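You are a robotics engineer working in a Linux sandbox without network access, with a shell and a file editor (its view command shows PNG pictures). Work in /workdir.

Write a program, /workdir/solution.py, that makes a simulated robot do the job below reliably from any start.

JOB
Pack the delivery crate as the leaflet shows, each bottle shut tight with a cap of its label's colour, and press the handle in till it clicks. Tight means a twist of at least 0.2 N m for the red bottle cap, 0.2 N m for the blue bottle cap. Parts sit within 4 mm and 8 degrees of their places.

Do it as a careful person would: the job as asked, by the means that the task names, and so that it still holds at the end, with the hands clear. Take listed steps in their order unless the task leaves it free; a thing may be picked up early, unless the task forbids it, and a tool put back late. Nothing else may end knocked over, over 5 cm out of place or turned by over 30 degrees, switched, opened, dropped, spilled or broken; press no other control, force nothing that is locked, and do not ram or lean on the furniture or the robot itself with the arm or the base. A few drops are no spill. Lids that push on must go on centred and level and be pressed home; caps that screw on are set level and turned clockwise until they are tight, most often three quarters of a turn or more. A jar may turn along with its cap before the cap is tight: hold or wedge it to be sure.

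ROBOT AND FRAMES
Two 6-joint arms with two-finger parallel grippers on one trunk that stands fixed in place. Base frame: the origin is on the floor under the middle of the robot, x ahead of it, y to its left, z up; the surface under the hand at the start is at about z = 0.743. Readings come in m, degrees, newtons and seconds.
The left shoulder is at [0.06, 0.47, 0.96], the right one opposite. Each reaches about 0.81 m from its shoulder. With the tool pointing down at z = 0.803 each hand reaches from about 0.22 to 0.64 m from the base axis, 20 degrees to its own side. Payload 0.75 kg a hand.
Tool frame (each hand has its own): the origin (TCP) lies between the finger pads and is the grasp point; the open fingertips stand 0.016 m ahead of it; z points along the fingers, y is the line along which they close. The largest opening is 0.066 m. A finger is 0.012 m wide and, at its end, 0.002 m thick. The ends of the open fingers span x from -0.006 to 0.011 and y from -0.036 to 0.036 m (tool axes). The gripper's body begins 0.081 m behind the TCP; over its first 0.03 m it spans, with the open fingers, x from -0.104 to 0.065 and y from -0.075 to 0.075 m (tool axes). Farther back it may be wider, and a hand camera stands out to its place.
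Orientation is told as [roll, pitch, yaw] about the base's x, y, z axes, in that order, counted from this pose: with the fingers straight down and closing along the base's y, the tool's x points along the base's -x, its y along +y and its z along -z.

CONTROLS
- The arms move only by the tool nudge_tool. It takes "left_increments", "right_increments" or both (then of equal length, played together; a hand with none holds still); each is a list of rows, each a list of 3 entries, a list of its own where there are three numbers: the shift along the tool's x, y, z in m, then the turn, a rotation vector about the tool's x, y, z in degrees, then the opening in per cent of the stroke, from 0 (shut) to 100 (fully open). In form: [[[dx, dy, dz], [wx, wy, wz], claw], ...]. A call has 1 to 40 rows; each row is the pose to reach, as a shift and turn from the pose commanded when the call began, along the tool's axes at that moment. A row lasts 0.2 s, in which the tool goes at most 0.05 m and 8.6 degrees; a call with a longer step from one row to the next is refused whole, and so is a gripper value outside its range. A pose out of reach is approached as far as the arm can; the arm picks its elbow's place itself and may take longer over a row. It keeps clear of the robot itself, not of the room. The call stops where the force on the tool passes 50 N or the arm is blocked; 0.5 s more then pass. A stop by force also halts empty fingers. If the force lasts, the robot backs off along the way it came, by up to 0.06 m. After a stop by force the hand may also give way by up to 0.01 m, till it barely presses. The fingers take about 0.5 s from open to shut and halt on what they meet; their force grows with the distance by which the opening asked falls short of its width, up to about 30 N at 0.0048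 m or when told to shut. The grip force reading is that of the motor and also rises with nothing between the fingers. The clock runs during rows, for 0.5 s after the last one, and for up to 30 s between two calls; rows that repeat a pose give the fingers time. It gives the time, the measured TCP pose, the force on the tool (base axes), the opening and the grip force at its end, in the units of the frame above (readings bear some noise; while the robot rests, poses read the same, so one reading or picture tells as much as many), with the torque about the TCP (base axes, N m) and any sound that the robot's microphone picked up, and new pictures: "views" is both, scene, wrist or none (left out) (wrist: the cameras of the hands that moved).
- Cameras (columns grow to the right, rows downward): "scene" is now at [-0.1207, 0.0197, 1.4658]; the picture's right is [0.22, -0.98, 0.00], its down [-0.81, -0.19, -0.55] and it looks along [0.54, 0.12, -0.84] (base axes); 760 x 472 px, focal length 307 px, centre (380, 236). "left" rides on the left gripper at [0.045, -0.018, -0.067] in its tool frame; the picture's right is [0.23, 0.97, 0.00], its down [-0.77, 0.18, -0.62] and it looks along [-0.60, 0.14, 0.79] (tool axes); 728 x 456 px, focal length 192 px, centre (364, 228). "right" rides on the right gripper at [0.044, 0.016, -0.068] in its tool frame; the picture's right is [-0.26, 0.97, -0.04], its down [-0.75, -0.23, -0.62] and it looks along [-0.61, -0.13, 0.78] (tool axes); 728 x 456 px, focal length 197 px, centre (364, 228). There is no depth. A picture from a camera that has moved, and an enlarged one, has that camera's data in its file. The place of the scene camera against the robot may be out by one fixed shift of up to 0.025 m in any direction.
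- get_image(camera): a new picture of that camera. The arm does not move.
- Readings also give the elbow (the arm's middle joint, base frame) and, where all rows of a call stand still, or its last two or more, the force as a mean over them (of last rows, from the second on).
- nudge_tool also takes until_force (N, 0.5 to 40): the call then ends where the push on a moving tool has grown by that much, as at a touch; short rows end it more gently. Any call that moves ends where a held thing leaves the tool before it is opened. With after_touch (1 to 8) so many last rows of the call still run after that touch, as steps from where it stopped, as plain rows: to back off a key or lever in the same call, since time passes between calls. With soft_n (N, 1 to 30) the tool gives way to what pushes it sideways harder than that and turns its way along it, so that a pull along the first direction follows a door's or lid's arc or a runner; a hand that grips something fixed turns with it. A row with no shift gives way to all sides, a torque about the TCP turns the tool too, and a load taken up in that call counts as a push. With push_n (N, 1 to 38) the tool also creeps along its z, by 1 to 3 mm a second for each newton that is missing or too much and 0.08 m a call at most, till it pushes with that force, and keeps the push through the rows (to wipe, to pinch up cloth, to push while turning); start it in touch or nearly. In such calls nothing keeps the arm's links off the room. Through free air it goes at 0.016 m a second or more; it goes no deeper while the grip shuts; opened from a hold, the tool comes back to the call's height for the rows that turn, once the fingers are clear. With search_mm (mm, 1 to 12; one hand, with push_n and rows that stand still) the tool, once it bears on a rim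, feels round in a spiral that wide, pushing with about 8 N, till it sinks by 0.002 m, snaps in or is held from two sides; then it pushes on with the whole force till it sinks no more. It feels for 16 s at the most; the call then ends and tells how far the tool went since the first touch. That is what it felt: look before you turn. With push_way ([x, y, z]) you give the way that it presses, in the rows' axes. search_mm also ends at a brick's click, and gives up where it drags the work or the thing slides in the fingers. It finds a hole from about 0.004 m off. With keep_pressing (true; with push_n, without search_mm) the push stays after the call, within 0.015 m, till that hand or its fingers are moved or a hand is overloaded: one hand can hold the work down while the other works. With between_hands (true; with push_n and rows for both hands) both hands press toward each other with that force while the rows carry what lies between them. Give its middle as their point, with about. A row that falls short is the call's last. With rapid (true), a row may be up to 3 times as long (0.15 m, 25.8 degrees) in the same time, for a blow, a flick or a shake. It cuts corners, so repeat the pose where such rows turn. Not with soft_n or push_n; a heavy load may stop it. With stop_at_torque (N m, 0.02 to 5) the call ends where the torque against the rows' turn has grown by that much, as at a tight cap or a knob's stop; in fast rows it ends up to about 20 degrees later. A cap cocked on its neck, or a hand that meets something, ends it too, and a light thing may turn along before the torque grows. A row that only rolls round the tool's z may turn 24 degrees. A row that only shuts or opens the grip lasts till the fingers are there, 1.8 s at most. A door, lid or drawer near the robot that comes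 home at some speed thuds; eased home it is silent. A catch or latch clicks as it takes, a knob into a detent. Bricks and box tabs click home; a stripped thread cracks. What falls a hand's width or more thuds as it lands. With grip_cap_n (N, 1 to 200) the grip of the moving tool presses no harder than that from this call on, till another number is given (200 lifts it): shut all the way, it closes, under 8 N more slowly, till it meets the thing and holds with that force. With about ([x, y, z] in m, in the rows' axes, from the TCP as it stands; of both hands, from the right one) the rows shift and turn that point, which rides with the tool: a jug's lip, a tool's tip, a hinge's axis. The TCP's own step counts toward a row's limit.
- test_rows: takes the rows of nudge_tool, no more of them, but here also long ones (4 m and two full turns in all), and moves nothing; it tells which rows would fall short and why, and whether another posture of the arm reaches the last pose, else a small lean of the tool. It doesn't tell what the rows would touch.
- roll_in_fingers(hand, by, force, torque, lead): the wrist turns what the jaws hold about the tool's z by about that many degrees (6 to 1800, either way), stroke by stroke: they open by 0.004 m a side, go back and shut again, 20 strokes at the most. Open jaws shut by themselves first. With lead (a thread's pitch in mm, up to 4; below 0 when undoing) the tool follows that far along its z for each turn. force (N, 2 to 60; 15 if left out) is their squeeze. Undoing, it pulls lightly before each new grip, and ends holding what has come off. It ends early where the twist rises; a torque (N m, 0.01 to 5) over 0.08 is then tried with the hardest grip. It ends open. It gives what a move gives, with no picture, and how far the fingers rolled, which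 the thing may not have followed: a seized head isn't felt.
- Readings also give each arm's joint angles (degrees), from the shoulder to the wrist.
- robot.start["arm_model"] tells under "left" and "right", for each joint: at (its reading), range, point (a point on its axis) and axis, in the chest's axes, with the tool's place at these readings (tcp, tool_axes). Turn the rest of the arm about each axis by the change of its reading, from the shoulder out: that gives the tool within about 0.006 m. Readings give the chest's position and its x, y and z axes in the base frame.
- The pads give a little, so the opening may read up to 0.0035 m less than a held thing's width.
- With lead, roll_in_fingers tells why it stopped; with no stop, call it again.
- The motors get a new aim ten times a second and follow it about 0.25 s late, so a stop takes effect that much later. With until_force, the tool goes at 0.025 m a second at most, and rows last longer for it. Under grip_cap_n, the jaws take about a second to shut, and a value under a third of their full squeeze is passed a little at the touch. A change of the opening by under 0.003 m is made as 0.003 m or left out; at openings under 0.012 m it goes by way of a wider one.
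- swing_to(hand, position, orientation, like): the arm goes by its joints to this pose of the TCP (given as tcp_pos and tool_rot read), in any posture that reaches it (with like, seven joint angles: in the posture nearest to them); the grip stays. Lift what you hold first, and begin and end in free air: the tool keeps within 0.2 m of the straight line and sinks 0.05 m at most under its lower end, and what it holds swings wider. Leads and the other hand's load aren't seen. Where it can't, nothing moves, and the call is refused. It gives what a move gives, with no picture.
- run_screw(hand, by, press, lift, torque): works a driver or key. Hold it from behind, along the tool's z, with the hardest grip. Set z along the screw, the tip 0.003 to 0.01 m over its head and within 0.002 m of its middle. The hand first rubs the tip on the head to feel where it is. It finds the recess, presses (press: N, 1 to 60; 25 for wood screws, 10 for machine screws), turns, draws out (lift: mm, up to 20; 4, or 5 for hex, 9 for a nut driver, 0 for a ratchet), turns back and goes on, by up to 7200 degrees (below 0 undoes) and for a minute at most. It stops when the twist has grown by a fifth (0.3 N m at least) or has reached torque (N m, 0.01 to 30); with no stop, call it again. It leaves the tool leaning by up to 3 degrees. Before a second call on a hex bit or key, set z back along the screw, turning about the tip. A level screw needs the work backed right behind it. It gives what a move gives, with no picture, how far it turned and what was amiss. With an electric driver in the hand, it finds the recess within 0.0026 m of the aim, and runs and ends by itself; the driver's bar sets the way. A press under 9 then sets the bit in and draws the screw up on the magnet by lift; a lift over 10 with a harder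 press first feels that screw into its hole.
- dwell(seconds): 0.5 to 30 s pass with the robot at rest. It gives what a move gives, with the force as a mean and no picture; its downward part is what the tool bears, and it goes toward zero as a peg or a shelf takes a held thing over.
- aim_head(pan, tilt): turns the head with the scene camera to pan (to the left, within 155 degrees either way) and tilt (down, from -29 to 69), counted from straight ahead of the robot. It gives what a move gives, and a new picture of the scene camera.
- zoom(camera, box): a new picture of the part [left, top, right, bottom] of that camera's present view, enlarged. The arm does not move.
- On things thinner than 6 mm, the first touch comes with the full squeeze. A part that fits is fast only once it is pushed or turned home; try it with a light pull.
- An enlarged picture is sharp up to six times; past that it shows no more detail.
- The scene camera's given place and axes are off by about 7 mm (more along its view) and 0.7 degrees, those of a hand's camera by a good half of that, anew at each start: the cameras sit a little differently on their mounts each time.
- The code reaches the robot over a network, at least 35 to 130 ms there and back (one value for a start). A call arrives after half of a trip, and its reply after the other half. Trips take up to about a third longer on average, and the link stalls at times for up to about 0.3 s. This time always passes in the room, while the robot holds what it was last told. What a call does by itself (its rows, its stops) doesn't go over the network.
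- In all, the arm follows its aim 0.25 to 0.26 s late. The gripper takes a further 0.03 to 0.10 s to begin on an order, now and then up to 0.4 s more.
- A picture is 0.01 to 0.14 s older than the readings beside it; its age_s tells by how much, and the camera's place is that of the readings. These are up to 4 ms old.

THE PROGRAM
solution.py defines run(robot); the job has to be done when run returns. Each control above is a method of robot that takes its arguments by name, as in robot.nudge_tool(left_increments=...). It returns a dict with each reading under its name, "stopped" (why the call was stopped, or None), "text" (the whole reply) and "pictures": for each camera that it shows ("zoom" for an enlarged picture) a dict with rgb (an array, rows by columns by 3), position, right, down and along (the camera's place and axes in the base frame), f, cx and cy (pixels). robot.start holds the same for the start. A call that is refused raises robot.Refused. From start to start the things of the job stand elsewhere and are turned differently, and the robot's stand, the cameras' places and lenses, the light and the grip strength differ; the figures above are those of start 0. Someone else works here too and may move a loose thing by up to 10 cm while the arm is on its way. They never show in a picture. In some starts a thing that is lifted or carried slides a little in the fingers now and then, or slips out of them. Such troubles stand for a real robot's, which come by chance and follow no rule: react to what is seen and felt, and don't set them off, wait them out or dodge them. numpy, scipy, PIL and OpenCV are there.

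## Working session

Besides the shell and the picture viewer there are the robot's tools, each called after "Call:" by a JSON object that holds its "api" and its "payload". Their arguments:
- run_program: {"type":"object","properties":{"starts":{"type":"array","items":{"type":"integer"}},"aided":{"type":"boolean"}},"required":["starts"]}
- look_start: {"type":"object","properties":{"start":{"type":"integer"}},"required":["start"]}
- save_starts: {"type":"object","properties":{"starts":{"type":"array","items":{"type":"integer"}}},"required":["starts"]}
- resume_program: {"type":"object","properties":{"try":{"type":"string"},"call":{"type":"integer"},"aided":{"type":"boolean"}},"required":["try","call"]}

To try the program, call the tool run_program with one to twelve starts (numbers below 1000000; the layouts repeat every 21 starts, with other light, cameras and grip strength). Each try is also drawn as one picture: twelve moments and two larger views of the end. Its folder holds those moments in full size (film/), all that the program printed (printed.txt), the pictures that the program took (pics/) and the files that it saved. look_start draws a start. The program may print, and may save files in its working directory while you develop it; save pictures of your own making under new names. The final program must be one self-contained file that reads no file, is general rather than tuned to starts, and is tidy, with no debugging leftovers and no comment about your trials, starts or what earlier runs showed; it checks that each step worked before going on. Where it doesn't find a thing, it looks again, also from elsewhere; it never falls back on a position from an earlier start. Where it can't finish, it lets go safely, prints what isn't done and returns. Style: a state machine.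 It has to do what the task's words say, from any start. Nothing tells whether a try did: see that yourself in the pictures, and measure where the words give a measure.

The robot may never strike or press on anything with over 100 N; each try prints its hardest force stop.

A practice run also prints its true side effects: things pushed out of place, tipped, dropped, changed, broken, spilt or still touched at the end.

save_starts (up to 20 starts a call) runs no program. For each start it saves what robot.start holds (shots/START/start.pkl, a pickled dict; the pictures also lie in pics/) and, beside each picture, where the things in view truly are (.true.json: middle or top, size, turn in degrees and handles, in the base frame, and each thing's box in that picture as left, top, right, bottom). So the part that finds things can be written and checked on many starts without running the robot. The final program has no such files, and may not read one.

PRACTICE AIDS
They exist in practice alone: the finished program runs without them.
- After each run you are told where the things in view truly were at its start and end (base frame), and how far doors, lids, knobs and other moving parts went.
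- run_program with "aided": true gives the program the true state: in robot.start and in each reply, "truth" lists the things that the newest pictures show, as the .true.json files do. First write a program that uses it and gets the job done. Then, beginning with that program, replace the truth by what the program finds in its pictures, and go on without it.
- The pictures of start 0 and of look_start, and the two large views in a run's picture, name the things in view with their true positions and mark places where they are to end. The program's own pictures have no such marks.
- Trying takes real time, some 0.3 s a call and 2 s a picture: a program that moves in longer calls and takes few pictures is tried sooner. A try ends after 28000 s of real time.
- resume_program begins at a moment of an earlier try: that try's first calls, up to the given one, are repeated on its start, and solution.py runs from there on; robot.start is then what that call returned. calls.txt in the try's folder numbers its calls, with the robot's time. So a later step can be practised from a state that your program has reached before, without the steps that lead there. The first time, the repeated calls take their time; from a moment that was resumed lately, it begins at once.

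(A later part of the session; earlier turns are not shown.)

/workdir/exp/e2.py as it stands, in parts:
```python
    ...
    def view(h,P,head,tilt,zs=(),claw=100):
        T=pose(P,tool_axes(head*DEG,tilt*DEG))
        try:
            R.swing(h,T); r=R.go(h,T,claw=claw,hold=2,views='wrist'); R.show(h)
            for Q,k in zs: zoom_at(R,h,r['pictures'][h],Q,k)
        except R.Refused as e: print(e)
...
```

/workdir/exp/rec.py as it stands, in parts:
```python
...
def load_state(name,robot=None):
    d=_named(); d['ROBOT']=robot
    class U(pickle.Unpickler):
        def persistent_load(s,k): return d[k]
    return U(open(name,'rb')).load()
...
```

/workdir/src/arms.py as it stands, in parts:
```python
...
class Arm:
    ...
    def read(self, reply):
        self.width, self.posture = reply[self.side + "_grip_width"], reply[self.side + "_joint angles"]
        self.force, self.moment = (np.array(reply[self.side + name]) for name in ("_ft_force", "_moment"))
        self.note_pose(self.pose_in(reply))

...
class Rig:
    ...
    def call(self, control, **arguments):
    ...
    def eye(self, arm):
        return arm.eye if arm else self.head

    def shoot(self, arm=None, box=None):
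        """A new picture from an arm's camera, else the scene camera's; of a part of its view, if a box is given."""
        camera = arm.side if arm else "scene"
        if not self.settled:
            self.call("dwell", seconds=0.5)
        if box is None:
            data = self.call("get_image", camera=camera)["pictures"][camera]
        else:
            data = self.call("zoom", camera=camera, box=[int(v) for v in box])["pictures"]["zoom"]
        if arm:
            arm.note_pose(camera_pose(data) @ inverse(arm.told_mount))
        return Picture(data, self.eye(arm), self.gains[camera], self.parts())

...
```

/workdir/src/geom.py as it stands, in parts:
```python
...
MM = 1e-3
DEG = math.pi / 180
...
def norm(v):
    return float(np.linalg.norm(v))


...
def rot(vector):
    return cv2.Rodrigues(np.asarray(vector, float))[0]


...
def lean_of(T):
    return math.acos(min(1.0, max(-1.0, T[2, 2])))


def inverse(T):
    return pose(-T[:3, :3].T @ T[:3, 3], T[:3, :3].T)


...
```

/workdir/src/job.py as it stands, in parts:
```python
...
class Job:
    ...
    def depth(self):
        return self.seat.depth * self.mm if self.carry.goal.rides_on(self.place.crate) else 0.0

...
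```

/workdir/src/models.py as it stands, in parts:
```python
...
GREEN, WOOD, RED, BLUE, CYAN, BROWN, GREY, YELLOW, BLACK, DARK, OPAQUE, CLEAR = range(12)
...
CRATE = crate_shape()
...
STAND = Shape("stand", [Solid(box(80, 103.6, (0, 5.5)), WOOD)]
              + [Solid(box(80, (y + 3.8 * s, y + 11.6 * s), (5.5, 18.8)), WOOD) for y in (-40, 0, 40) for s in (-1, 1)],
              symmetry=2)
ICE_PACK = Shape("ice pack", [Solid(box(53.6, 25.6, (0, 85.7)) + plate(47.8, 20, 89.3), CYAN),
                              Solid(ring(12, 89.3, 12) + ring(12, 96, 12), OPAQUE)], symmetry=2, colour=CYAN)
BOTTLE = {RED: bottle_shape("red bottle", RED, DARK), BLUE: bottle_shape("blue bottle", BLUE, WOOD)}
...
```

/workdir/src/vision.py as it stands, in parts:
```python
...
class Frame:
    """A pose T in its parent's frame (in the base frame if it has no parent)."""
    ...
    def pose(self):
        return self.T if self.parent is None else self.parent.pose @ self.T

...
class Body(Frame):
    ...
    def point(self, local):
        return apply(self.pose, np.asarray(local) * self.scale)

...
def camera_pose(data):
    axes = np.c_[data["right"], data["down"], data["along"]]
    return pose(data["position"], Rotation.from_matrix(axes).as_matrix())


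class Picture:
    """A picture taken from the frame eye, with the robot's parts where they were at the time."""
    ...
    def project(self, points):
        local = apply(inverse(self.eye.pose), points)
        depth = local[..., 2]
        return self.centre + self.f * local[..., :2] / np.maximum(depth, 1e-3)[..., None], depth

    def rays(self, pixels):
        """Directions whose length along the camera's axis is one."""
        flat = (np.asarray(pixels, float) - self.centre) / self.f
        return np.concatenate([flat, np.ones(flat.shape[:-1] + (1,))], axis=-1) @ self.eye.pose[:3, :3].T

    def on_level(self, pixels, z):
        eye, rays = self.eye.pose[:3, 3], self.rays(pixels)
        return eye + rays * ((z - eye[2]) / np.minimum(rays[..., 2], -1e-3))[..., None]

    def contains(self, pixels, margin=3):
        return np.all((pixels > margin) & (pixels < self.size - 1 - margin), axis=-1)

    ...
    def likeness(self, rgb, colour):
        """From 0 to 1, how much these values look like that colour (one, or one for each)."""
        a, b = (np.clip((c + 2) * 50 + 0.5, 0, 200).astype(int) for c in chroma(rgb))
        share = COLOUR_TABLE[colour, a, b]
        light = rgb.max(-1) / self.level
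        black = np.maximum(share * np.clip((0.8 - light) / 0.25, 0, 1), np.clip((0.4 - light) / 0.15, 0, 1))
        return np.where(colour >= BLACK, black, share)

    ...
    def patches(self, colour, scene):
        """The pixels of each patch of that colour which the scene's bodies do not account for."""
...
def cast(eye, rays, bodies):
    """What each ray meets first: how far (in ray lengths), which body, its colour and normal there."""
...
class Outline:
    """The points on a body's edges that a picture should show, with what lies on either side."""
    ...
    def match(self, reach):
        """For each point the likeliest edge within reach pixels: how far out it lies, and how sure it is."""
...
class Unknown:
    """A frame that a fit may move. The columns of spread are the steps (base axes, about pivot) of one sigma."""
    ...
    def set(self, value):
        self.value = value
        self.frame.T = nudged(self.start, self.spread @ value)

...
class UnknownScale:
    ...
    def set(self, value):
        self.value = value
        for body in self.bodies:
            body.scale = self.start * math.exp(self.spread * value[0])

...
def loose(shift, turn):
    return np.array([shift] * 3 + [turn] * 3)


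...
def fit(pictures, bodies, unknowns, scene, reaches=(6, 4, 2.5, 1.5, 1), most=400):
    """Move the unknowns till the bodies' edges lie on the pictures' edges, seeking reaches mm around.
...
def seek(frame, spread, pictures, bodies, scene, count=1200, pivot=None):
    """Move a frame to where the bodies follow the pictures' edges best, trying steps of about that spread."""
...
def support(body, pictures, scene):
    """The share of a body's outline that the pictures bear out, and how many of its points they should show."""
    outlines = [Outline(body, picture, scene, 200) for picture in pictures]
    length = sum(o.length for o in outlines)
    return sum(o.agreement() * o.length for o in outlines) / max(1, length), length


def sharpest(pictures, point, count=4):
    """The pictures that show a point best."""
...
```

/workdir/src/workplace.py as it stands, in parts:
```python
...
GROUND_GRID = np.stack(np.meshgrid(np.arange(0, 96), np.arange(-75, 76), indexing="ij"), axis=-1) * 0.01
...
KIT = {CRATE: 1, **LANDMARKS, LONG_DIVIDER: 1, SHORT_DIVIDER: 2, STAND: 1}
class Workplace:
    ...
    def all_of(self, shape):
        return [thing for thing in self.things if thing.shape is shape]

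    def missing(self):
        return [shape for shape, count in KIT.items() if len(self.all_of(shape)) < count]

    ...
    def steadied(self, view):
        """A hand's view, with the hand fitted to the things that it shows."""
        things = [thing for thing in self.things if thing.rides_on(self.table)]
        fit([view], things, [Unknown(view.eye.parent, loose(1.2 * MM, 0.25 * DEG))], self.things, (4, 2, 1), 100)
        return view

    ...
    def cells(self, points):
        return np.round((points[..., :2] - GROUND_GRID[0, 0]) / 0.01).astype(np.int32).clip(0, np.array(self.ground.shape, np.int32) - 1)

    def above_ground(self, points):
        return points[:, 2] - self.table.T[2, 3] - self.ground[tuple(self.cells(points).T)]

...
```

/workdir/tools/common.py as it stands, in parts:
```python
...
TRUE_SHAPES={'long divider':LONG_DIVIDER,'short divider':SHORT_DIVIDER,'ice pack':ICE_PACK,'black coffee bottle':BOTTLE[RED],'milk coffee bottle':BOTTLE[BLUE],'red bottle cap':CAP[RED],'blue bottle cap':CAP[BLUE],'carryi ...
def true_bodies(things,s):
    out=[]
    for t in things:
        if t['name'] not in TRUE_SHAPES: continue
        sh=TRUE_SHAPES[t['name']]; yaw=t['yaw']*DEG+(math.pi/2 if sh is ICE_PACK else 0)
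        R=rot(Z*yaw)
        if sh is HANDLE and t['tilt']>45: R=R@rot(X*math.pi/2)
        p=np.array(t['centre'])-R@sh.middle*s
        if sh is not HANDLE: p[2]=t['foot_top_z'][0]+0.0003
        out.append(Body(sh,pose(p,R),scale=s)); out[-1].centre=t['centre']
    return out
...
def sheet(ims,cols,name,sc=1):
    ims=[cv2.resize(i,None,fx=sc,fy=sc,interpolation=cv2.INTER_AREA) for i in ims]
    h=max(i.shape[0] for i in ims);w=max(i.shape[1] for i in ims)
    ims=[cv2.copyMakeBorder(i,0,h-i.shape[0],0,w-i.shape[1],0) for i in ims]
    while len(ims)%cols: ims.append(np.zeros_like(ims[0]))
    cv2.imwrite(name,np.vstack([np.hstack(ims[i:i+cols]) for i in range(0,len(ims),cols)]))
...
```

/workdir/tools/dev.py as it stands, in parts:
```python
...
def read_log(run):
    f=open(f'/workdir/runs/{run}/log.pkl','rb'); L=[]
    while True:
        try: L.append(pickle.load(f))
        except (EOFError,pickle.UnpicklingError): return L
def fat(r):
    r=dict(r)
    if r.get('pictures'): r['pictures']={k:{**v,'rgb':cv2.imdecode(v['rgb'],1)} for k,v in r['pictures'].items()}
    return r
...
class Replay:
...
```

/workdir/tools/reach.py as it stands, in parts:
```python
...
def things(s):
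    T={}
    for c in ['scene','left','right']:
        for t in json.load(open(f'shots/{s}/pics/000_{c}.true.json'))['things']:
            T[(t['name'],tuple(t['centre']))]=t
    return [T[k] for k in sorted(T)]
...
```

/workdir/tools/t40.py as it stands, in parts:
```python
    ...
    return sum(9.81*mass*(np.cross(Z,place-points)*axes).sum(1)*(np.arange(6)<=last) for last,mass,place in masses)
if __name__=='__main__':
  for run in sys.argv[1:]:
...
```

```bash
cd /workdir && cat exp/rec.py; cat > tools/t44.py <<'E'
exec(open('/workdir/tools/dev.py').read())
for s in range(13,21):
    run=f'031_start{s}'; L=read_log(run); n=int(open(f'/workdir/runs/{run}/n.txt').read())
    R=Replay(run,n); job,_=load_state(f'/workdir/runs/{run}/drop.pkl',R); w=job.place
    T={}
    for _,_,r in L[n:]:
        for t in r.get('truth') or []:
            if not any(k[0]==t['name'] and norm(np.subtract(k[1],t['centre']))<.01 for k in T): T[(t['name'],tuple(t['centre']))]=t
    print(s,n,len(L),'table %.3f'%w.table.T[2,3],'missing',[x.name for x in w.missing()], 'crate',w.crate.middle)
    for t in T.values():
        if t['name'] in TRUE_SHAPES and all(norm(b.middle-t['centre'])>.012 for b in w.things): print('   ',t['name'],t['centre'],'yaw',t['yaw'],'tilt',t['tilt'],t['foot_top_z'])
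print(t)
E
cd tools; export OMP_NUM_THREADS=1; python3 t44.py
```

```text
# ---- dev harness: records calls, saves/restores state
import pickle, time, sys, types, io, os
np.set_printoptions(suppress=True,linewidth=200,precision=2)
def _slim(r):
    r=dict(r)
    if r.get('pictures'): r['pictures']={k:{**v,'rgb':cv2.imencode('.png',v['rgb'],[cv2.IMWRITE_PNG_COMPRESSION,1])[1]} for k,v in r['pictures'].items()}
    return r
class Rec:
    def __init__(s,robot):
        s.r=robot; s.start=robot.start; s.Refused=robot.Refused; s.n=0; s.f=open('log.pkl','wb'); s.truth=robot.start.get('truth'); s.last=robot.start; s.t0=time.time()
        pickle.dump(('start',{},_slim(robot.start)),s.f)
    def __getattr__(s,n):
        def f(**k):
            try: r=getattr(s.r,n)(**k)
            except s.Refused as e:
                pickle.dump((n,k,{'refused':str(e)}),s.f); s.f.flush(); s.n+=1; raise
            s.n+=1
            if r.get('truth'): s.truth=r['truth']
            if 'time' in r: s.last=r
            pickle.dump((n,k,_slim(r)),s.f); s.f.flush(); return r
        return f
def _named():
    d={}
    for k,v in list(globals().items()):
        if isinstance(v,type) and v.__module__==Frame.__module__ or isinstance(v,Shape): d[k]=v
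        elif isinstance(v,dict) and k.isupper(): d.update({f'{k}[{a}]':b for a,b in v.items() if isinstance(b,Shape)})
    return d
def save_state(obj,name):
    ids={id(v):k for k,v in _named().items()}
    class P(pickle.Pickler):
        def persistent_id(s,o): return 'ROBOT' if type(o).__name__ in('Rec','Replay') else ids.get(id(o))
    with open(name,'wb') as f: P(f).dump(obj)
def load_state(name,robot=None):
    d=_named(); d['ROBOT']=robot
    class U(pickle.Unpickler):
        def persistent_load(s,k): return d[k]
    return U(open(name,'rb')).load()
def extra(r): return [l for l in r['text'].split('\n') if l and not l.startswith(('left','right','chest','head','time'))]
UN=np.r_[[MM]*3,[DEG]*3]
def shots(name,w,pics,bodies=None):
    sheet([overlay(p,bodies or w.things,w.things) for p in pics],len(pics),name+'.png')
def rel(b,T): return step_to(np.eye(4),inverse(T)@b.pose)/UN
13 178 239 table 0.735 missing ['handle', 'ice pack', 'blue bottle', 'red bottle', 'red cap', 'blue cap', 'short divider'] crate [0.39 0.08 0.76]
    short divider [0.401, 0.211, 0.765] yaw -18.0 tilt 90 [0.734, 0.796]
    ice pack [0.414, 0.065, 0.755] yaw -56.0 tilt 90 [0.743, 0.767]
    black coffee bottle [0.56, 0.087, 0.759] yaw -31.0 tilt 90 [0.734, 0.784]
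    milk coffee bottle [0.307, 0.41, 0.759] yaw 157.0 tilt 90 [0.734, 0.784]
    red bottle cap [0.323, 0.204, 0.742] yaw -113.0 tilt 180 [0.734, 0.75]
    carrying handle [0.389, -0.011, 0.775] yaw -87.0 tilt 90 [0.734, 0.816]
    blue bottle cap [0.282, 0.127, 0.742] yaw -65.0 tilt 180 [0.734, 0.75]
14 178 237 table 0.741 missing ['handle', 'ice pack', 'blue bottle', 'red bottle', 'red cap', 'blue cap', 'long divider'] crate [0.43 0.09 0.77]
    long divider [0.345, 0.205, 0.764] yaw 84.0 tilt 0 [0.74, 0.788]
    ice pack [0.544, 0.178, 0.766] yaw -176.0 tilt 90 [0.74, 0.791]
    black coffee bottle [0.535, -0.247, 0.766] yaw 125.0 tilt 90 [0.74, 0.792]
    milk coffee bottle [0.453, 0.212, 0.766] yaw 145.0 tilt 90 [0.74, 0.792]
    red bottle cap [0.422, 0.082, 0.758] yaw 55.0 tilt 0 [0.75, 0.766]
    blue bottle cap [0.452, -0.044, 0.748] yaw -53.0 tilt 0 [0.74, 0.756]
    carrying handle [0.391, -0.165, 0.75] yaw -91.0 tilt 90 [0.74, 0.759]
15 174 232 table 0.732 missing ['handle', 'ice pack', 'blue bottle', 'red bottle', 'red cap', 'blue cap', 'short divider'] crate [0.51 0.   0.76]
    short divider [0.426, 0.108, 0.733] yaw 79.0 tilt 90 [0.73, 0.736]
    ice pack [0.702, 0.169, 0.743] yaw 104.0 tilt 90 [0.73, 0.756]
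    black coffee bottle [0.703, -0.054, 0.765] yaw 91.0 tilt 90 [0.727, 0.803]
    milk coffee bottle [0.393, -0.102, 0.799] yaw -141.0 tilt 0 [0.73, 0.867]
    red bottle cap [0.53, 0.125, 0.739] yaw -9.0 tilt 0 [0.73, 0.747]
    blue bottle cap [0.362, 0.086, 0.739] yaw 93.0 tilt 180 [0.731, 0.747]
    carrying handle [0.393, -0.234, 0.74] yaw -97.0 tilt 90 [0.73, 0.75]
16 178 241 table 0.736 missing ['handle', 'ice pack', 'blue bottle', 'red bottle', 'red cap', 'blue cap', 'long divider'] crate [0.45 0.15 0.77]
    long divider [0.347, 0.28, 0.781] yaw 109.0 tilt 90 [0.755, 0.807]
    short divider [0.253, 0.348, 0.765] yaw 79.0 tilt 175 [0.741, 0.788]
    ice pack [0.619, -0.187, 0.761] yaw 7.0 tilt 90 [0.736, 0.786]
    black coffee bottle [0.397, 0.411, 0.761] yaw 46.0 tilt 90 [0.736, 0.786]
    milk coffee bottle [0.509, 0.471, 0.8] yaw 2.0 tilt 0 [0.736, 0.865]
    red bottle cap [0.319, 0.205, 0.744] yaw -68.0 tilt 0 [0.736, 0.752]
    blue bottle cap [0.308, 0.441, 0.744] yaw 69.0 tilt 0 [0.736, 0.752]
    carrying handle [0.42, 0.034, 0.777] yaw -72.0 tilt 90 [0.736, 0.818]
    slotted stand [0.291, 0.339, 0.745] yaw -101.0 tilt 0 [0.736, 0.755]
17 160 218 table 0.739 missing ['handle', 'ice pack', 'blue bottle', 'red bottle', 'red cap', 'short divider'] crate [0.42 0.01 0.77]
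    short divider [0.32, 0.299, 0.766] yaw 54.0 tilt 158 [0.738, 0.794]
    ice pack [0.508, -0.098, 0.783] yaw -149.0 tilt 0 [0.738, 0.829]
    black coffee bottle [0.628, -0.165, 0.803] yaw -129.0 tilt 0 [0.738, 0.868]
    milk coffee bottle [0.583, -0.049, 0.803] yaw 34.0 tilt 0 [0.738, 0.868]
    red bottle cap [0.27, -0.126, 0.746] yaw -29.0 tilt 0 [0.738, 0.754]
    carrying handle [0.416, -0.091, 0.779] yaw -65.0 tilt 90 [0.738, 0.821]
18 160 218 table 0.733 missing ['handle', 'blue bottle', 'red bottle', 'red cap', 'blue cap', 'long divider'] crate [0.5  0.17 0.76]
    long divider [0.377, 0.275, 0.756] yaw 97.0 tilt 0 [0.733, 0.78]
    black coffee bottle [0.508, 0.189, 0.787] yaw -35.0 tilt 71 [0.741, 0.833]
    milk coffee bottle [0.544, 0.368, 0.758] yaw -6.0 tilt 90 [0.733, 0.784]
    red bottle cap [0.464, 0.117, 0.75] yaw -34.0 tilt 0 [0.742, 0.758]
    blue bottle cap [0.458, 0.198, 0.75] yaw 31.0 tilt 180 [0.742, 0.758]
    carrying handle [0.46, -0.012, 0.785] yaw -65.0 tilt 111 [0.733, 0.837]
19 179 237 table 0.741 missing ['handle', 'ice pack', 'blue bottle', 'red bottle', 'red cap', 'blue cap', 'short divider'] crate [ 0.44 -0.04  0.78]
    short divider [0.493, 0.136, 0.743] yaw 35.0 tilt 90 [0.74, 0.746]
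    ice pack [0.554, 0.098, 0.754] yaw 44.0 tilt 90 [0.74, 0.768]
    black coffee bottle [0.701, 0.142, 0.769] yaw -112.0 tilt 90 [0.74, 0.798]
    milk coffee bottle [0.643, 0.025, 0.769] yaw -115.0 tilt 90 [0.74, 0.798]
    red bottle cap [0.324, 0.11, 0.749] yaw 144.0 tilt 0 [0.74, 0.758]
    blue bottle cap [0.407, 0.095, 0.749] yaw -1.0 tilt 180 [0.74, 0.758]
    carrying handle [0.407, -0.15, 0.787] yaw -101.0 tilt 90 [0.74, 0.834]
20 178 242 table 0.733 missing ['handle', 'ice pack', 'blue bottle', 'red bottle', 'red cap', 'blue cap', 'long divider'] crate [0.49 0.08 0.76]
    long divider [0.49, 0.088, 0.793] yaw 84.0 tilt 24 [0.741, 0.845]
    ice pack [0.707, 0.175, 0.745] yaw -171.0 tilt 90 [0.733, 0.757]
    black coffee bottle [0.588, -0.268, 0.758] yaw -167.0 tilt 90 [0.732, 0.784]
    milk coffee bottle [0.404, 0.049, 0.758] yaw 176.0 tilt 90 [0.732, 0.784]
    milk coffee bottle [0.541, -0.173, 0.76] yaw 176.0 tilt 88 [0.732, 0.787]
    red bottle cap [0.398, 0.182, 0.749] yaw 16.0 tilt 90 [0.726, 0.773]
    blue bottle cap [0.544, -0.239, 0.741] yaw 78.0 tilt 1 [0.732, 0.749]
    blue bottle cap [0.494, 0.129, 0.75] yaw -171.0 tilt 0 [0.742, 0.758]
    carrying handle [0.405, -0.113, 0.742] yaw -95.0 tilt 90 [0.732, 0.751]
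{'name': 'gold drip filter', 'centre': [0.496, -0.383, 0.76], 'size': [0.08, 0.08, 0.055], 'yaw': -147.0, 'tilt': 0, 'foot_top_z': [0.732, 0.788]}
```

```bash
cd /workdir && cat > tools/t45.py <<'E'
exec(open('/workdir/tools/dev.py').read())
ims=[]
for s in (13,15,19,14,20,16):
    run=f'031_start{s}'; L=read_log(run); n=int(open(f'/workdir/runs/{run}/n.txt').read())
    R=Replay(run,n); job,_=load_state(f'/workdir/runs/{run}/drop.pkl',R); w=job.place
    T={}
    for _,_,r in L[n:]:
        for t in r.get('truth') or []:
            if not any(k[0]==t['name'] and norm(np.subtract(k[1],t['centre']))<.01 for k in T): T[(t['name'],tuple(t['centre']))]=t
    P=[(k,fat(r)['pictures'][k]) for c,a,r in L[n+1:] if r.get('pictures') for k in r['pictures']]
    for t in T.values():
        if 'cap' in t['name'] and all(norm(b.middle-t['centre'])>.012 for b in w.things):
            for kind in (('zoom',),('left','right')):
                best=[]
                for k,d in P:
                    if k not in kind: continue
                    p=Picture(d,Frame(camera_pose(d)),1,[]); px,dep=p.project(np.array(t['centre']))
                    if dep>0 and p.contains(px,30): best.append((p.f/norm(p.eye.T[:3,3]-t['centre']),px,d,p.f/dep))
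                _,px,d,f=max(best,key=lambda b:b[0]); h=f*.045
                M=np.array([[80/h,0,80-px[0]*80/h],[0,80/h,80-px[1]*80/h]]); im=cv2.warpAffine(d['rgb'][...,::-1].copy(),M,(160,160),flags=cv2.INTER_CUBIC)
                cv2.putText(im,'%d t%d'%(s,t['tilt']),(2,12),0,.45,(255,255,255)); ims.append(im)
sheet(ims,8,'/workdir/tmp/h1.jpg')
E
cd tools; export OMP_NUM_THREADS=1; python3 t45.py
```

```text
(no output)
```

View /workdir/tmp/h1.jpg

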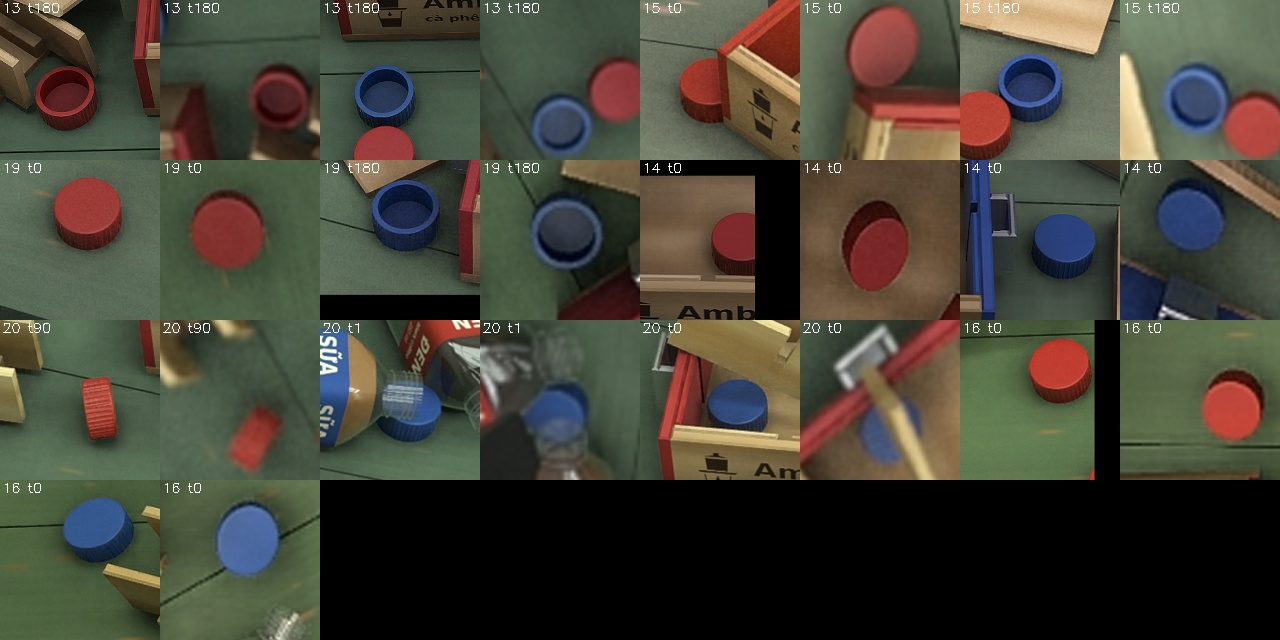

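```bash
cd /workdir
cat > tools/dropset.py <<'E'
def dropset(s):
    run=f'031_start{s}'; n=int(open(f'/workdir/runs/{run}/n.txt').read())
    R=Replay(run,n); job,_=load_state(f'/workdir/runs/{run}/drop.pkl',R); w=job.place; L=R.L; rig=w.rig
    T={}
    for _,_,r in L[n:]:
        for t in r.get('truth') or []:
            if not any(k[0]==t['name'] and norm(np.subtract(k[1],t['centre']))<.01 for k in T): T[(t['name'],tuple(t['centre']))]=t
    T=[t for t in T.values() if t['name'] in TRUE_SHAPES]
    off=np.median([b.middle-t['centre'] for t in T for b in w.things if norm(b.middle-t['centre'])<.012],axis=0)
    for t in T: t['centre']=t['centre']+off
    w.things=[b for b in w.things if b.shape in (CRATE,STAND) or any(norm(b.middle-t['centre'])<.007 for t in T)]
    lost=[t for t in T if TRUE_SHAPES[t['name']] not in (CRATE,STAND) and all(norm(b.middle-t['centre'])>.007 for b in w.things)]
    P=[]
    for i in range(n+1,len(L)):
        c,a,r=L[i]; R.n=i-1
        if c in('zoom','get_image'):
            rig.settled=True; P.append((a['camera'],rig.shoot({'scene':None,'left':rig.left,'right':rig.right}[a['camera']],a.get('box'))))
        else: rig.call(c)
    hands=[i for i,(c,p) in enumerate(P) if c!='scene'][2:]
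    return job,lost,P[hands[0]-5][1],[p for _,p in P[hands[0]-4:hands[0]]],[P[i][1] for i in hands],[p for _,p in P[hands[-1]+1:]]
def crop(p,b,scene,h=.09,n=200,c=None):
    px,dep=p.project(b.middle if c is None else c); k=n/2/(h*p.f/dep); M=np.array([[k,0,n/2-px[0]*k],[0,k,n/2-px[1]*k]])
    im=cv2.warpAffine(np.clip(p.rgb*150/p.level,0,255).astype(np.uint8)[...,::-1].copy(),M,(n,n),flags=cv2.INTER_CUBIC)
    if b is not None:
        o=Outline(b,p,scene,300)
        if len(o.local):
            off,sure=o.match(2.5)
            for q,f,s in zip(p.project(b.point(o.local))[0],off,sure): cv2.circle(im,tuple(np.round(M@np.r_[q,1]).astype(int).tolist()),1 if k>1.3 else 0,(0,255,0) if s>.2 and abs(f)<1.5 else (255,0,255),-1)
    return im
E
cat > tools/t46.py <<'E'
exec(open('/workdir/tools/dev.py').read()); exec(open('/workdir/tools/dropset.py').read())
ims=[]
for s in map(int,sys.argv[2:]):
    job,lost,ov,tiles,views,zooms=dropset(s); w=job.place
    for t in lost:
        if 'cap' in t['name']: continue
        ims+=[crop(sharpest(pp,t['centre'],1)[0],None,[],c=t['centre'],n=160) for pp in (tiles,views) if sharpest(pp,t['centre'],1)]
sheet(ims,10,'/workdir/tmp/'+sys.argv[1]+'.jpg')
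E
cd tools; export OMP_NUM_THREADS=1; python3 t46.py h2 13 15 16 18 20
```

```text
(no output)
```

View /workdir/tmp/h2.jpg

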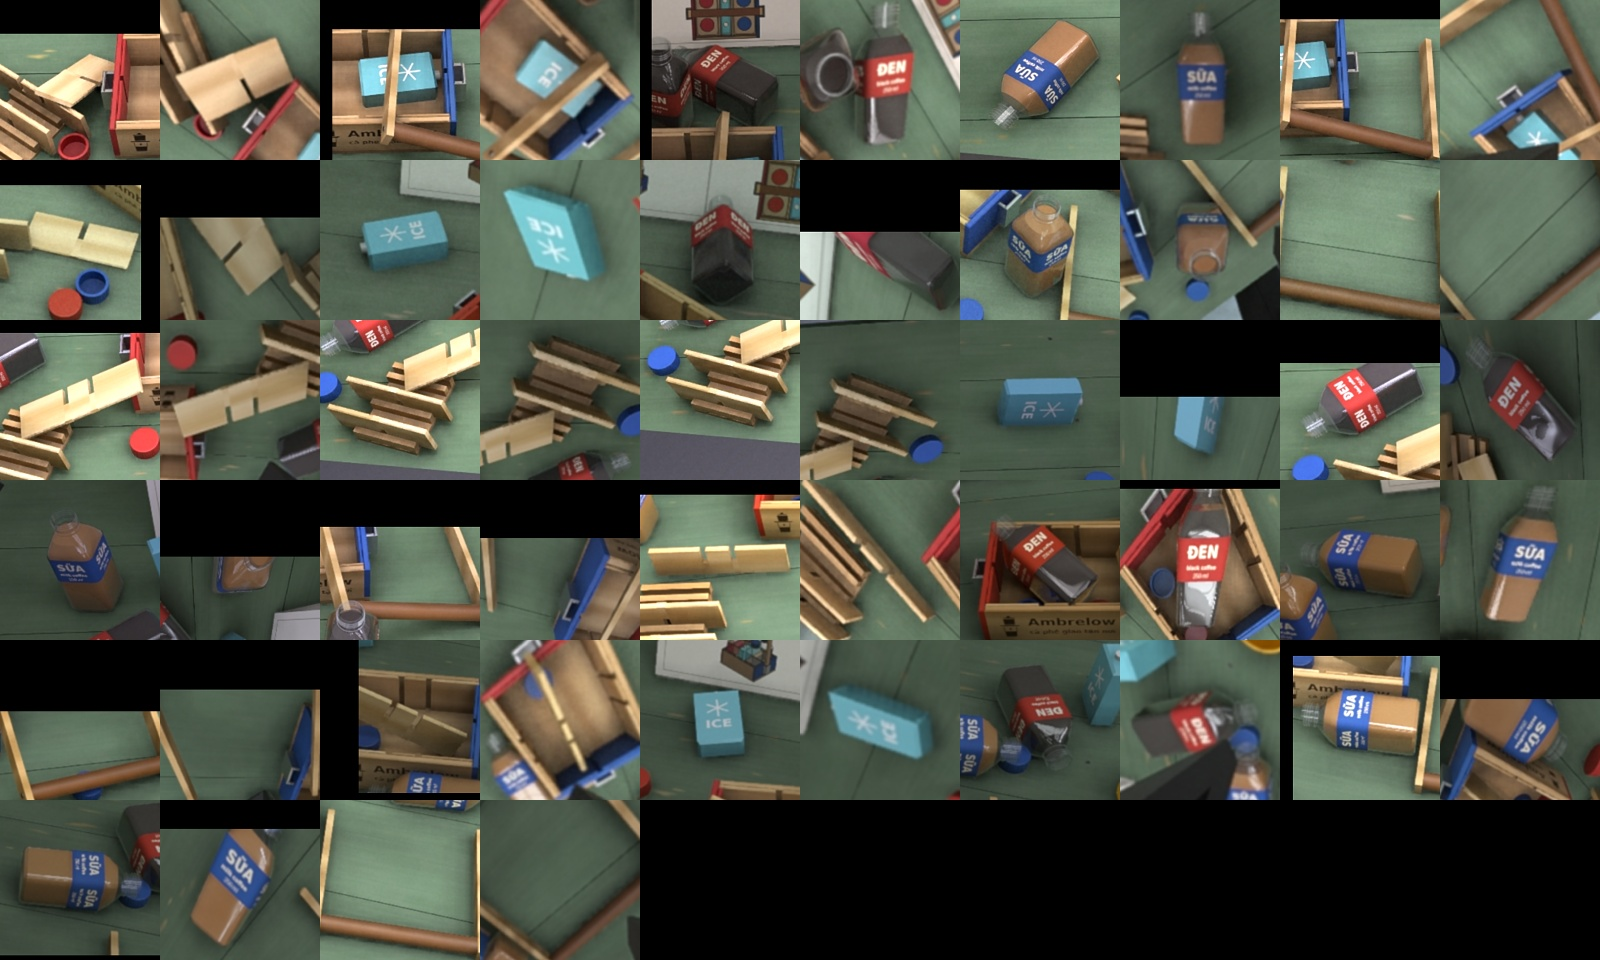

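```bash
cd /workdir && cat > tools/t47.py <<'E'
exec(open('/workdir/tools/dev.py').read()); exec(open('/workdir/tools/dropset.py').read())
def filling(shape,count=60):
    rnd=np.random.default_rng(0); pts=rnd.uniform(shape.low,shape.high,(20000,3)); out=[]
    for s in shape.solids:
        if s.colour<OPAQUE: out+=[(*p,s.colour) for p in pts[np.all(pts@s.normals.T<s.offsets,axis=1)]]
    out=np.array(out); pick=[0]; d=np.full(len(out),9.)
    for _ in range(count): d=np.minimum(d,np.linalg.norm(out[:,:3]-out[pick[-1],:3],axis=1)); pick.append(d.argmax())
    return out[pick[1:],:3],out[pick[1:],3].astype(int)
class Evidence:
    def __init__(s,p,colours,scene):
        s.p=p; grid=np.stack(np.meshgrid(*[np.arange(0,n,2) for n in p.size]),axis=-1)
        s.depth,_,known,_=(v.reshape(grid.shape[:2]+v.shape[1:]) for v in cast(p.eye.pose[:3,3],p.rays(grid.reshape(-1,2)),scene+p.robot_parts))
        like={c:p.likeness(p.rgb[::2,::2],c) for c in set(colours)}
        same=p.likeness(p.rgb[::2,::2],known); same=np.where(known==GREEN,same,same)
        novel=1-0.7*same*(known!=GREEN)
        anyc=np.max(list(like.values()),axis=0)
        s.maps=np.zeros((12,)+s.depth.shape,np.float32)
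        for c in like: s.maps[c]=cv2.GaussianBlur(np.float32(anyc-1+novel*(anyc+like[c])/2),(0,0),1)
        s.colours=colours
    def __call__(s,pts):
        px,d=s.p.project(pts); i,j=(c//2 for c in s.p.cells(px))
        return s.maps[s.colours,i,j]*(s.p.contains(px,0)&(d>0)&(d<s.depth[i,j]))
def rummage(shape,w,view,pictures):
    scale,table,scene=w.crate.scale,w.table,w.things; pts,cols=filling(shape); pts=(pts-shape.middle)*scale; z0=table.T[2,3]; size=2*shape.radius*scale
    ev=functools.cache(lambda p:Evidence(p,cols,scene)); rnd=np.random.default_rng(0); found=[]
    for patch in view.patches(shape.colour,scene):
        spots=view.on_level(patch,z0+.03); spot,extent=(spots.min(0)+spots.max(0))/2,np.ptp(spots,axis=0).max()
        if not (0.12*size<extent<.15+2*size and .1<spot[0]<.8 and -.48<spot[1]<.65): continue
        wit=sharpest(pictures,spot,7)
        def rate(P,Q):
            x=pts@Q.as_matrix().transpose(0,2,1)+P[:,None]; low=x[...,2].min(1)-z0
            return sum(ev(p)(x) for p in wit)/len(wit)-30*np.maximum(0,-low)
        n=4000; Q=Rotation.random(n,random_state=0); P=spot+rnd.normal(size=(n,3))*(.01+.2*size)
        P[:,2]=z0-(pts@Q.as_matrix()[:,2].T).min(0)+rnd.exponential(.015,n)*(rnd.random(n)<.5)
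        S=rate(P,Q)
        for keep,width in ((150,1),(80,.7),(50,.5),(30,.35),(20,.25),(12,.15),(12,.1)):
            top=np.argsort(-S)[:keep]; m=2400//keep; rows=np.repeat(top,m); noise=rnd.normal(size=(len(rows),6))*width; noise[::m]=0
            P,Q=P[rows]+noise[:,:3]*.012,Rotation.from_rotvec(noise[:,3:]*.35)*Q[rows]; S=rate(P,Q)
            b=S.reshape(keep,m).argmax(1)+np.arange(keep)*m; P,Q,S=P[b],Q[b],S[b]
        for k in np.argsort(-S)[:3]: found.append((S[k],P[k],Q[k].as_matrix()))
    found.sort(key=lambda f:-f[0]); out=[]
    for S,P,Q in found[:4]:
        if S<found[0][0]-.15: break
        wit=sharpest(pictures,P)
        for flip in (np.eye(3),rot(X*math.pi))+((rot(Z*math.pi/4),rot(X*math.pi)@rot(Z*math.pi/4)) if shape.symmetry==4 else ()):
            b=Body(shape,inverse(table.T)@pose(P,Q@flip)@pose(-shape.middle*scale),table,scale); sp=loose(4*MM,6*DEG)
            seek(b,sp,wit,[b],scene,400,b.middle); fit(wit,[b],[Unknown(b,sp,b.middle)],scene,(4,3,2,1),200); sh,l=support(b,wit,scene); out.append((sh*l/(l+10),b,S,P))
    return sorted(out,key=lambda o:-o[0])
if __name__=='__main__':
  ims=[]
  for s in map(int,sys.argv[2:]):
    job,lost,ov,tiles,views,zooms=dropset(s); w=job.place; views=[w.steadied(v) for v in views]
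    for shape in KIT:
        for _ in range(KIT[shape]-len(w.all_of(shape))):
            t0=time.time(); f=rummage(shape,w,ov,tiles+views); c=[t for t in lost if TRUE_SHAPES[t['name']] is shape]
            if not f: print(s,shape.name,'none'); continue
            sh,b,S,P=f[0]; t=min(c,key=lambda t:norm(t['centre']-b.middle)) if c else dict(centre=b.middle*0,tilt=-1)
            print(s,'%-13s S %.2f d0 %3.0f | d %3.0f lean %3.0f/%3d'%(shape.name,S,norm(P-t['centre'])/MM,norm(b.middle-t['centre'])/MM,lean_of(b.pose)/DEG,t['tilt']),np.array([x[0] for x in f[:4]]),'%.0fs'%(time.time()-t0),flush=True)
            ims.append(crop(sharpest(tiles+views,b.middle,1)[0],b,w.things,n=160,h=max(.04,b.radius*1.1)))
            if sh>.4: w.things.append(b)
  sheet(ims,10,'/workdir/tmp/'+sys.argv[1]+'.jpg')
E
cd tools; export OMP_NUM_THREADS=1; (python3 t47.py h3 13 14 15 16 > ../tmp/a.txt 2>&1 &  python3 t47.py h4 17 18 19 20 > ../tmp/b.txt 2>&1; wait); cat ../tmp/a.txt ../tmp/b.txt
```

```text
Traceback (most recent call last):
  File "/workdir/tools/t47.py", line 55, in <module>
    t0=time.time(); f=rummage(shape,w,ov,tiles+views); c=[t for t in lost if TRUE_SHAPES[t['name']] is shape]
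                      ~~~~~~~^^^^^^^^^^^^^^^^^^^^^^^^
  File "/workdir/tools/t47.py", line 35, in rummage
    S=rate(P,Q)
  File "/workdir/tools/t47.py", line 32, in rate
    return sum(ev(p)(x) for p in wit)/len(wit)-30*np.maximum(0,-low)
           ~~~~~~~~~~~~~~~~~~~~~~~~~~~~~~~~~~~^~~~~~~~~~~~~~~~~~~~~~
ValueError: operands could not be broadcast together with shapes (4000,60) (4000,) 
Traceback (most recent call last):
  File "/workdir/tools/t47.py", line 55, in <module>
    t0=time.time(); f=rummage(shape,w,ov,tiles+views); c=[t for t in lost if TRUE_SHAPES[t['name']] is shape]
                      ~~~~~~~^^^^^^^^^^^^^^^^^^^^^^^^
  File "/workdir/tools/t47.py", line 35, in rummage
    S=rate(P,Q)
  File "/workdir/tools/t47.py", line 32, in rate
    return sum(ev(p)(x) for p in wit)/len(wit)-30*np.maximum(0,-low)
           ~~~~~~~~~~~~~~~~~~~~~~~~~~~~~~~~~~~^~~~~~~~~~~~~~~~~~~~~~
ValueError: operands could not be broadcast together with shapes (4000,60) (4000,) 
```

```bash
cd /workdir/tools; sed -i 's|return sum(ev(p)(x) for p in wit)/len(wit)|return sum(ev(p)(x) for p in wit).mean(1)/len(wit)|' t47.py; export OMP_NUM_THREADS=1; (python3 t47.py h3 13 14 15 16 > ../tmp/a.txt 2>&1 &  python3 t47.py h4 17 18 19 20 > ../tmp/b.txt 2>&1; wait); cat ../tmp/a.txt ../tmp/b.txt
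```

```text
13 handle        S 0.33 d0   5 | d   0 lean  90/ 90 [0.92 0.91 0.64 0.64] 11s
13 ice pack      S 0.40 d0  16 | d   7 lean  90/ 90 [0.77 0.72 0.71 0.55] 3s
13 blue bottle   S 0.28 d0   7 | d   3 lean  91/ 90 [0.77 0.76 0.42 0.28] 5s
13 red bottle    S 0.70 d0  27 | d   2 lean  90/ 90 [0.81 0.6  0.38 0.37] 7s
13 red cap       S 0.93 d0 489 | d 494 lean 113/  0 [0.47 0.45 0.45 0.43] 4s
13 red cap       S 0.86 d0 518 | d 515 lean 166/  0 [0.4  0.38 0.37 0.36] 5s
13 blue cap      S 0.95 d0 484 | d 477 lean  78/180 [0.48 0.48 0.47 0.47] 3s
13 short divider S 0.68 d0  12 | d   1 lean  89/ 90 [0.85 0.82 0.81 0.71] 8s
14 handle        S 0.33 d0   8 | d   1 lean  90/ 90 [0.9  0.9  0.6  0.59] 5s
14 ice pack      S 0.82 d0   4 | d   7 lean  90/ 90 [0.9  0.9  0.9  0.87] 4s
14 blue bottle   S 0.23 d0 828 | d 832 lean  68/ 90 [0.3  0.29 0.25 0.22] 7s
14 red bottle    S 0.74 d0  14 | d   1 lean  91/ 90 [0.88 0.87 0.53 0.43] 6s
14 red cap       S 0.94 d0 479 | d 472 lean  80/  0 [0.44 0.44 0.42 0.37] 4s
14 blue cap      S 0.79 d0   9 | d   1 lean   2/  0 [0.91 0.9  0.46 0.42] 5s
14 long divider  S 0.53 d0   5 | d   1 lean   0/  0 [0.93 0.92 0.92 0.92] 5s
15 handle        S 0.19 d0  14 | d   4 lean  90/ 90 [0.75 0.75 0.62 0.62] 6s
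15 ice pack      S 0.81 d0  24 | d  28 lean  70/ 90 [0.55 0.54 0.53 0.52] 4s
15 blue bottle   S 0.30 d0 345 | d 355 lean 104/  0 [0.29 0.27 0.24 0.24] 5s
15 red bottle    S 0.73 d0  34 | d  23 lean  65/ 90 [0.34 0.33 0.32 0.31] 5s
15 red cap       S 0.85 d0 611 | d 622 lean  40/  0 [0.38 0.37 0.35 0.34] 3s
15 blue cap      S 0.84 d0 524 | d 522 lean  23/180 [0.47 0.45 0.45 0.44] 3s
15 short divider S 0.63 d0  39 | d  40 lean 131/ 90 [0.75 0.56 0.51 0.5 ] 7s
16 handle        S 0.30 d0   6 | d   1 lean  90/ 90 [0.92 0.92 0.89 0.64] 9s
16 ice pack      S 0.71 d0   7 | d   3 lean  89/ 90 [0.93 0.92 0.54 0.51] 3s
16 blue bottle   S 0.28 d0 1026 | d 1040 lean  83/  0 [0.38 0.25 0.23 0.23] 6s
16 red bottle    S 0.64 d0   9 | d   2 lean  90/ 90 [0.86 0.84 0.56 0.52] 5s
16 red cap       S 0.98 d0 608 | d 612 lean 103/  0 [0.4  0.4  0.39 0.39] 2s
16 blue cap      S 1.00 d0 755 | d 745 lean 164/  0 [0.33 0.32 0.3  0.27] 3s
16 long divider  S 0.53 d0   8 | d   3 lean 128/ 90 [0.51 0.5  0.28 0.27] 8s
16 short divider S 0.65 d0   2 | d   2 lean   5/175 [0.87 0.87 0.65 0.63] 8s
16 short divider S 0.57 d0 918 | d 927 lean 104/175 [0.32 0.26 0.22 0.21] 8s
17 handle        S 0.35 d0   4 | d   2 lean  90/ 90 [0.93 0.92 0.92 0.92] 9s
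17 ice pack      S 0.70 d0   3 | d   8 lean 179/  0 [0.94 0.94 0.94 0.91] 2s
17 blue bottle   S 0.49 d0 487 | d 489 lean  51/  0 [0.22 0.22 0.21 0.2 ] 4s
17 red bottle    S 0.52 d0  36 | d  48 lean  71/  0 [0.35 0.3  0.28 0.28] 6s
17 red cap       S 0.80 d0 364 | d 367 lean  84/  0 [0.42 0.4  0.4  0.37] 4s
17 short divider S 0.48 d0 927 | d 916 lean 116/158 [0.37 0.31 0.29 0.28] 8s
18 handle        S 0.38 d0   2 | d   2 lean 111/111 [0.92 0.84 0.83 0.7 ] 10s
18 blue bottle   S 0.35 d0   4 | d   2 lean  92/ 90 [0.8  0.79 0.78 0.78] 6s
18 red bottle    S 0.87 d0 511 | d 514 lean  85/ 71 [0.3  0.29 0.29 0.29] 5s
18 red cap       S 1.00 d0 449 | d 433 lean  70/  0 [0.41 0.36 0.36 0.29] 3s
18 blue cap      S 0.94 d0 527 | d 537 lean 106/180 [0.43 0.4  0.4  0.37] 2s
18 long divider  S 0.69 d0   1 | d   0 lean   0/  0 [0.95 0.95 0.95 0.91] 8s
19 handle        S 0.39 d0   4 | d   1 lean  90/ 90 [0.92 0.9  0.9  0.63] 5s
19 ice pack      S 0.61 d0   6 | d   7 lean  89/ 90 [0.92 0.92 0.91 0.9 ] 2s
19 blue bottle   S 0.15 d0 199 | d 195 lean  59/ 90 [0.3  0.29 0.27 0.27] 6s
19 red bottle    S 0.75 d0   9 | d   2 lean  90/ 90 [0.62 0.54 0.49 0.46] 5s
19 red cap       S 0.98 d0 543 | d 547 lean 132/  0 [0.47 0.43 0.42 0.41] 4s
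19 blue cap      S 0.83 d0 523 | d 522 lean  70/180 [0.4  0.37 0.37 0.36] 4s
19 short divider S 0.63 d0  59 | d  60 lean 134/ 90 [0.32 0.31 0.3  0.25] 5s
20 handle        S 0.35 d0   4 | d   0 lean  91/ 90 [0.86 0.85 0.66 0.66] 8s
20 ice pack      S 0.73 d0   3 | d   3 lean  90/ 90 [0.85 0.85 0.84 0.84] 3s
20 blue bottle   S 0.39 d0   4 | d   3 lean  89/ 88 [0.82 0.82 0.81 0.81] 6s
20 blue bottle   S 0.28 d0   9 | d   2 lean  92/ 90 [0.81 0.6  0.45 0.34] 6s
20 red bottle    S 0.66 d0 237 | d 237 lean  72/ 90 [0.38 0.37 0.35 0.34] 6s
20 red cap       S 0.97 d0 545 | d 538 lean 103/ 90 [0.49 0.48 0.44 0.43] 4s
20 blue cap      S 0.96 d0 273 | d 269 lean  86/  1 [0.42 0.41 0.39 0.38] 3s
20 blue cap      S 0.94 d0 304 | d 299 lean  93/  1 [0.5  0.49 0.47 0.47] 3s
20 long divider  S 0.31 d0   5 | d   1 lean  23/ 24 [0.86 0.81 0.67 0.65] 6s
```

```bash
cd /workdir/tools; python3 - <<'E'
s=open('t47.py').read()
a=s.index("        like={c:"); b=s.index("    def __call__")
s=s[:a]+'''        rgb=p.rgb[::2,::2]; same=np.minimum(1,1.6*p.likeness(rgb,known))
        s.maps=np.zeros((12,)+s.depth.shape,np.float32)
        for c in set(colours):
            like=np.minimum(1,1.6*p.likeness(rgb,c)); s.maps[c]=cv2.GaussianBlur(np.float32(like*(1-.8*same)-(1-like)*same),(0,0),1)
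'''+s[b:]
s=s.replace("def __call__(s,pts):","def __call__(s,pts,cols):").replace("s.maps[s.colours,","s.maps[cols,")
a=s.index("    ev=functools"); b=s.index("        wit=sharpest(pictures,spot,7)")
s=s[:a]+'''    ev={p:Evidence(p,cols,scene) for p in pictures}; rnd=np.random.default_rng(0); out=[]
    grid=np.array([(x,y,z0+h) for x,y in GROUND_GRID[15:85,20:145].reshape(-1,2) for h in (.004,.012,.025,.04,.06,.08,.1,.12)]); grid=grid[w.above_ground(grid)>0]
    votes=np.array([e(grid,shape.colour) for e in ev.values()]); promise=votes.sum(0)/((votes!=0).sum(0)+2)
    for trial in range(6):
        if promise.max()<.15 or out and max(o[0] for o in out)>.75: break
        spot=grid[promise.argmax()]; pr=promise.max(); near=np.linalg.norm(grid-spot,axis=1)<.015+.4*size; spot=np.average(grid[near],0,np.maximum(promise[near],0)**3); promise[near]=0
'''+s[b:]
s=s.replace("ev(p)(x)","ev[p](x,cols)")
a=s.index("        for k in np.argsort(-S)[:3]"); b=s.index("    return sorted(out")
s=s[:a]+'''        for k in np.argsort(-S)[:2]:
          wit=sharpest(pictures,P[k])
          for flip in (np.eye(3),rot(X*math.pi))+((rot(Z*math.pi/4),rot(X*math.pi)@rot(Z*math.pi/4)) if shape.symmetry==4 else ()):
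            b=Body(shape,inverse(table.T)@pose(P[k],Q[k].as_matrix()@flip)@pose(-shape.middle*scale),table,scale); sp=loose(4*MM,6*DEG)
            seek(b,sp,wit,[b],scene,400,b.middle); fit(wit,[b],[Unknown(b,sp,b.middle)],scene,(4,3,2,1),200); sh,l=support(b,wit,scene); out.append((sh*l/(l+10),b,(trial,pr,S[k]),P[k]))
'''+s[b:]
s=s.replace("S %.2f d0","S %s d0").replace("shape.name,S,","shape.name,np.array(S),").replace("sh>.4","sh>.55")
s=s.replace("            print(s,'%-13s","            if norm(b.middle-t['centre'])>4.5*MM or sh<.7: print(s,'%-13s")
open('t47.py','w').write(s)
E
sed -i 's/ring(12, 96, 12), OPAQUE)/ring(12, 96, 12), GREY)/' ../src/models.py
export OMP_NUM_THREADS=1; (python3 t47.py h3 13 14 15 16 > ../tmp/a.txt 2>&1 &  python3 t47.py h4 17 18 19 20 > ../tmp/b.txt 2>&1; wait); cat ../tmp/a.txt ../tmp/b.txt
```

```text
13 ice pack      S [0.   0.8  0.56] d0  17 | d   9 lean  94/ 90 [0.73 0.72 0.71 0.7 ] 6s
14 handle        S [2.   0.77 0.04] d0 158 | d 160 lean  90/ 90 [0.46 0.42 0.42 0.4 ] 9s
14 blue bottle   S [1.   0.83 0.05] d0 306 | d 305 lean   0/ 90 [0.85 0.43 0.39 0.21] 5s
14 red cap       S [0.   0.84 0.81] d0  10 | d  23 lean 135/  0 [0.84 0.79 0.79 0.79] 2s
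14 blue cap      S [1.   0.83 0.84] d0   9 | d   3 lean 101/  0 [0.67 0.66 0.65 0.64] 6s
15 handle        S [2.   0.8  0.02] d0 102 | d 102 lean  96/ 90 [0.3  0.28 0.26 0.25] 9s
15 blue bottle   S [2.   0.47 0.37] d0  19 | d   1 lean   1/  0 [0.66 0.66 0.65 0.64] 9s
15 short divider S [0.   0.83 0.76] d0  19 | d  23 lean 140/ 90 [0.79 0.79 0.56 0.55] 2s
16 long divider  S [2.   0.76 0.56] d0  22 | d  26 lean  39/ 90 [0.47 0.46 0.46 0.41] 7s
16 short divider S [4.   0.61 0.68] d0 100 | d 102 lean 136/175 [0.63 0.61 0.45 0.44] 6s
17 ice pack      S [0.   0.83 0.75] d0   3 | d   8 lean 179/  0 [0.94 0.94 0.91 0.91] 3s
18 red cap       S [0.   0.67 0.78] d0 737 | d 743 lean 125/  0 [0.57 0.56 0.55 0.54] 6s
18 blue cap      S [4.   0.39 0.14] d0   5 | d   4 lean  44/180 [0.65 0.61 0.57 0.53] 6s
19 blue cap      S [0.   0.82 0.68] d0  10 | d  11 lean 119/180 [0.77 0.77 0.76 0.74] 2s
20 blue bottle   S [1.   0.67 0.31] d0  16 | d   7 lean  93/ 90 [0.83 0.76 0.76 0.74] 4s
20 blue cap      S [1.   0.67 0.56] d0  12 | d   4 lean 152/  0 [0.55 0.53 0.53 0.53] 6s
20 blue cap      S [1.   0.55 0.99] d0 282 | d 279 lean 102/  1 [0.53 0.52 0.5  0.49] 6s
```

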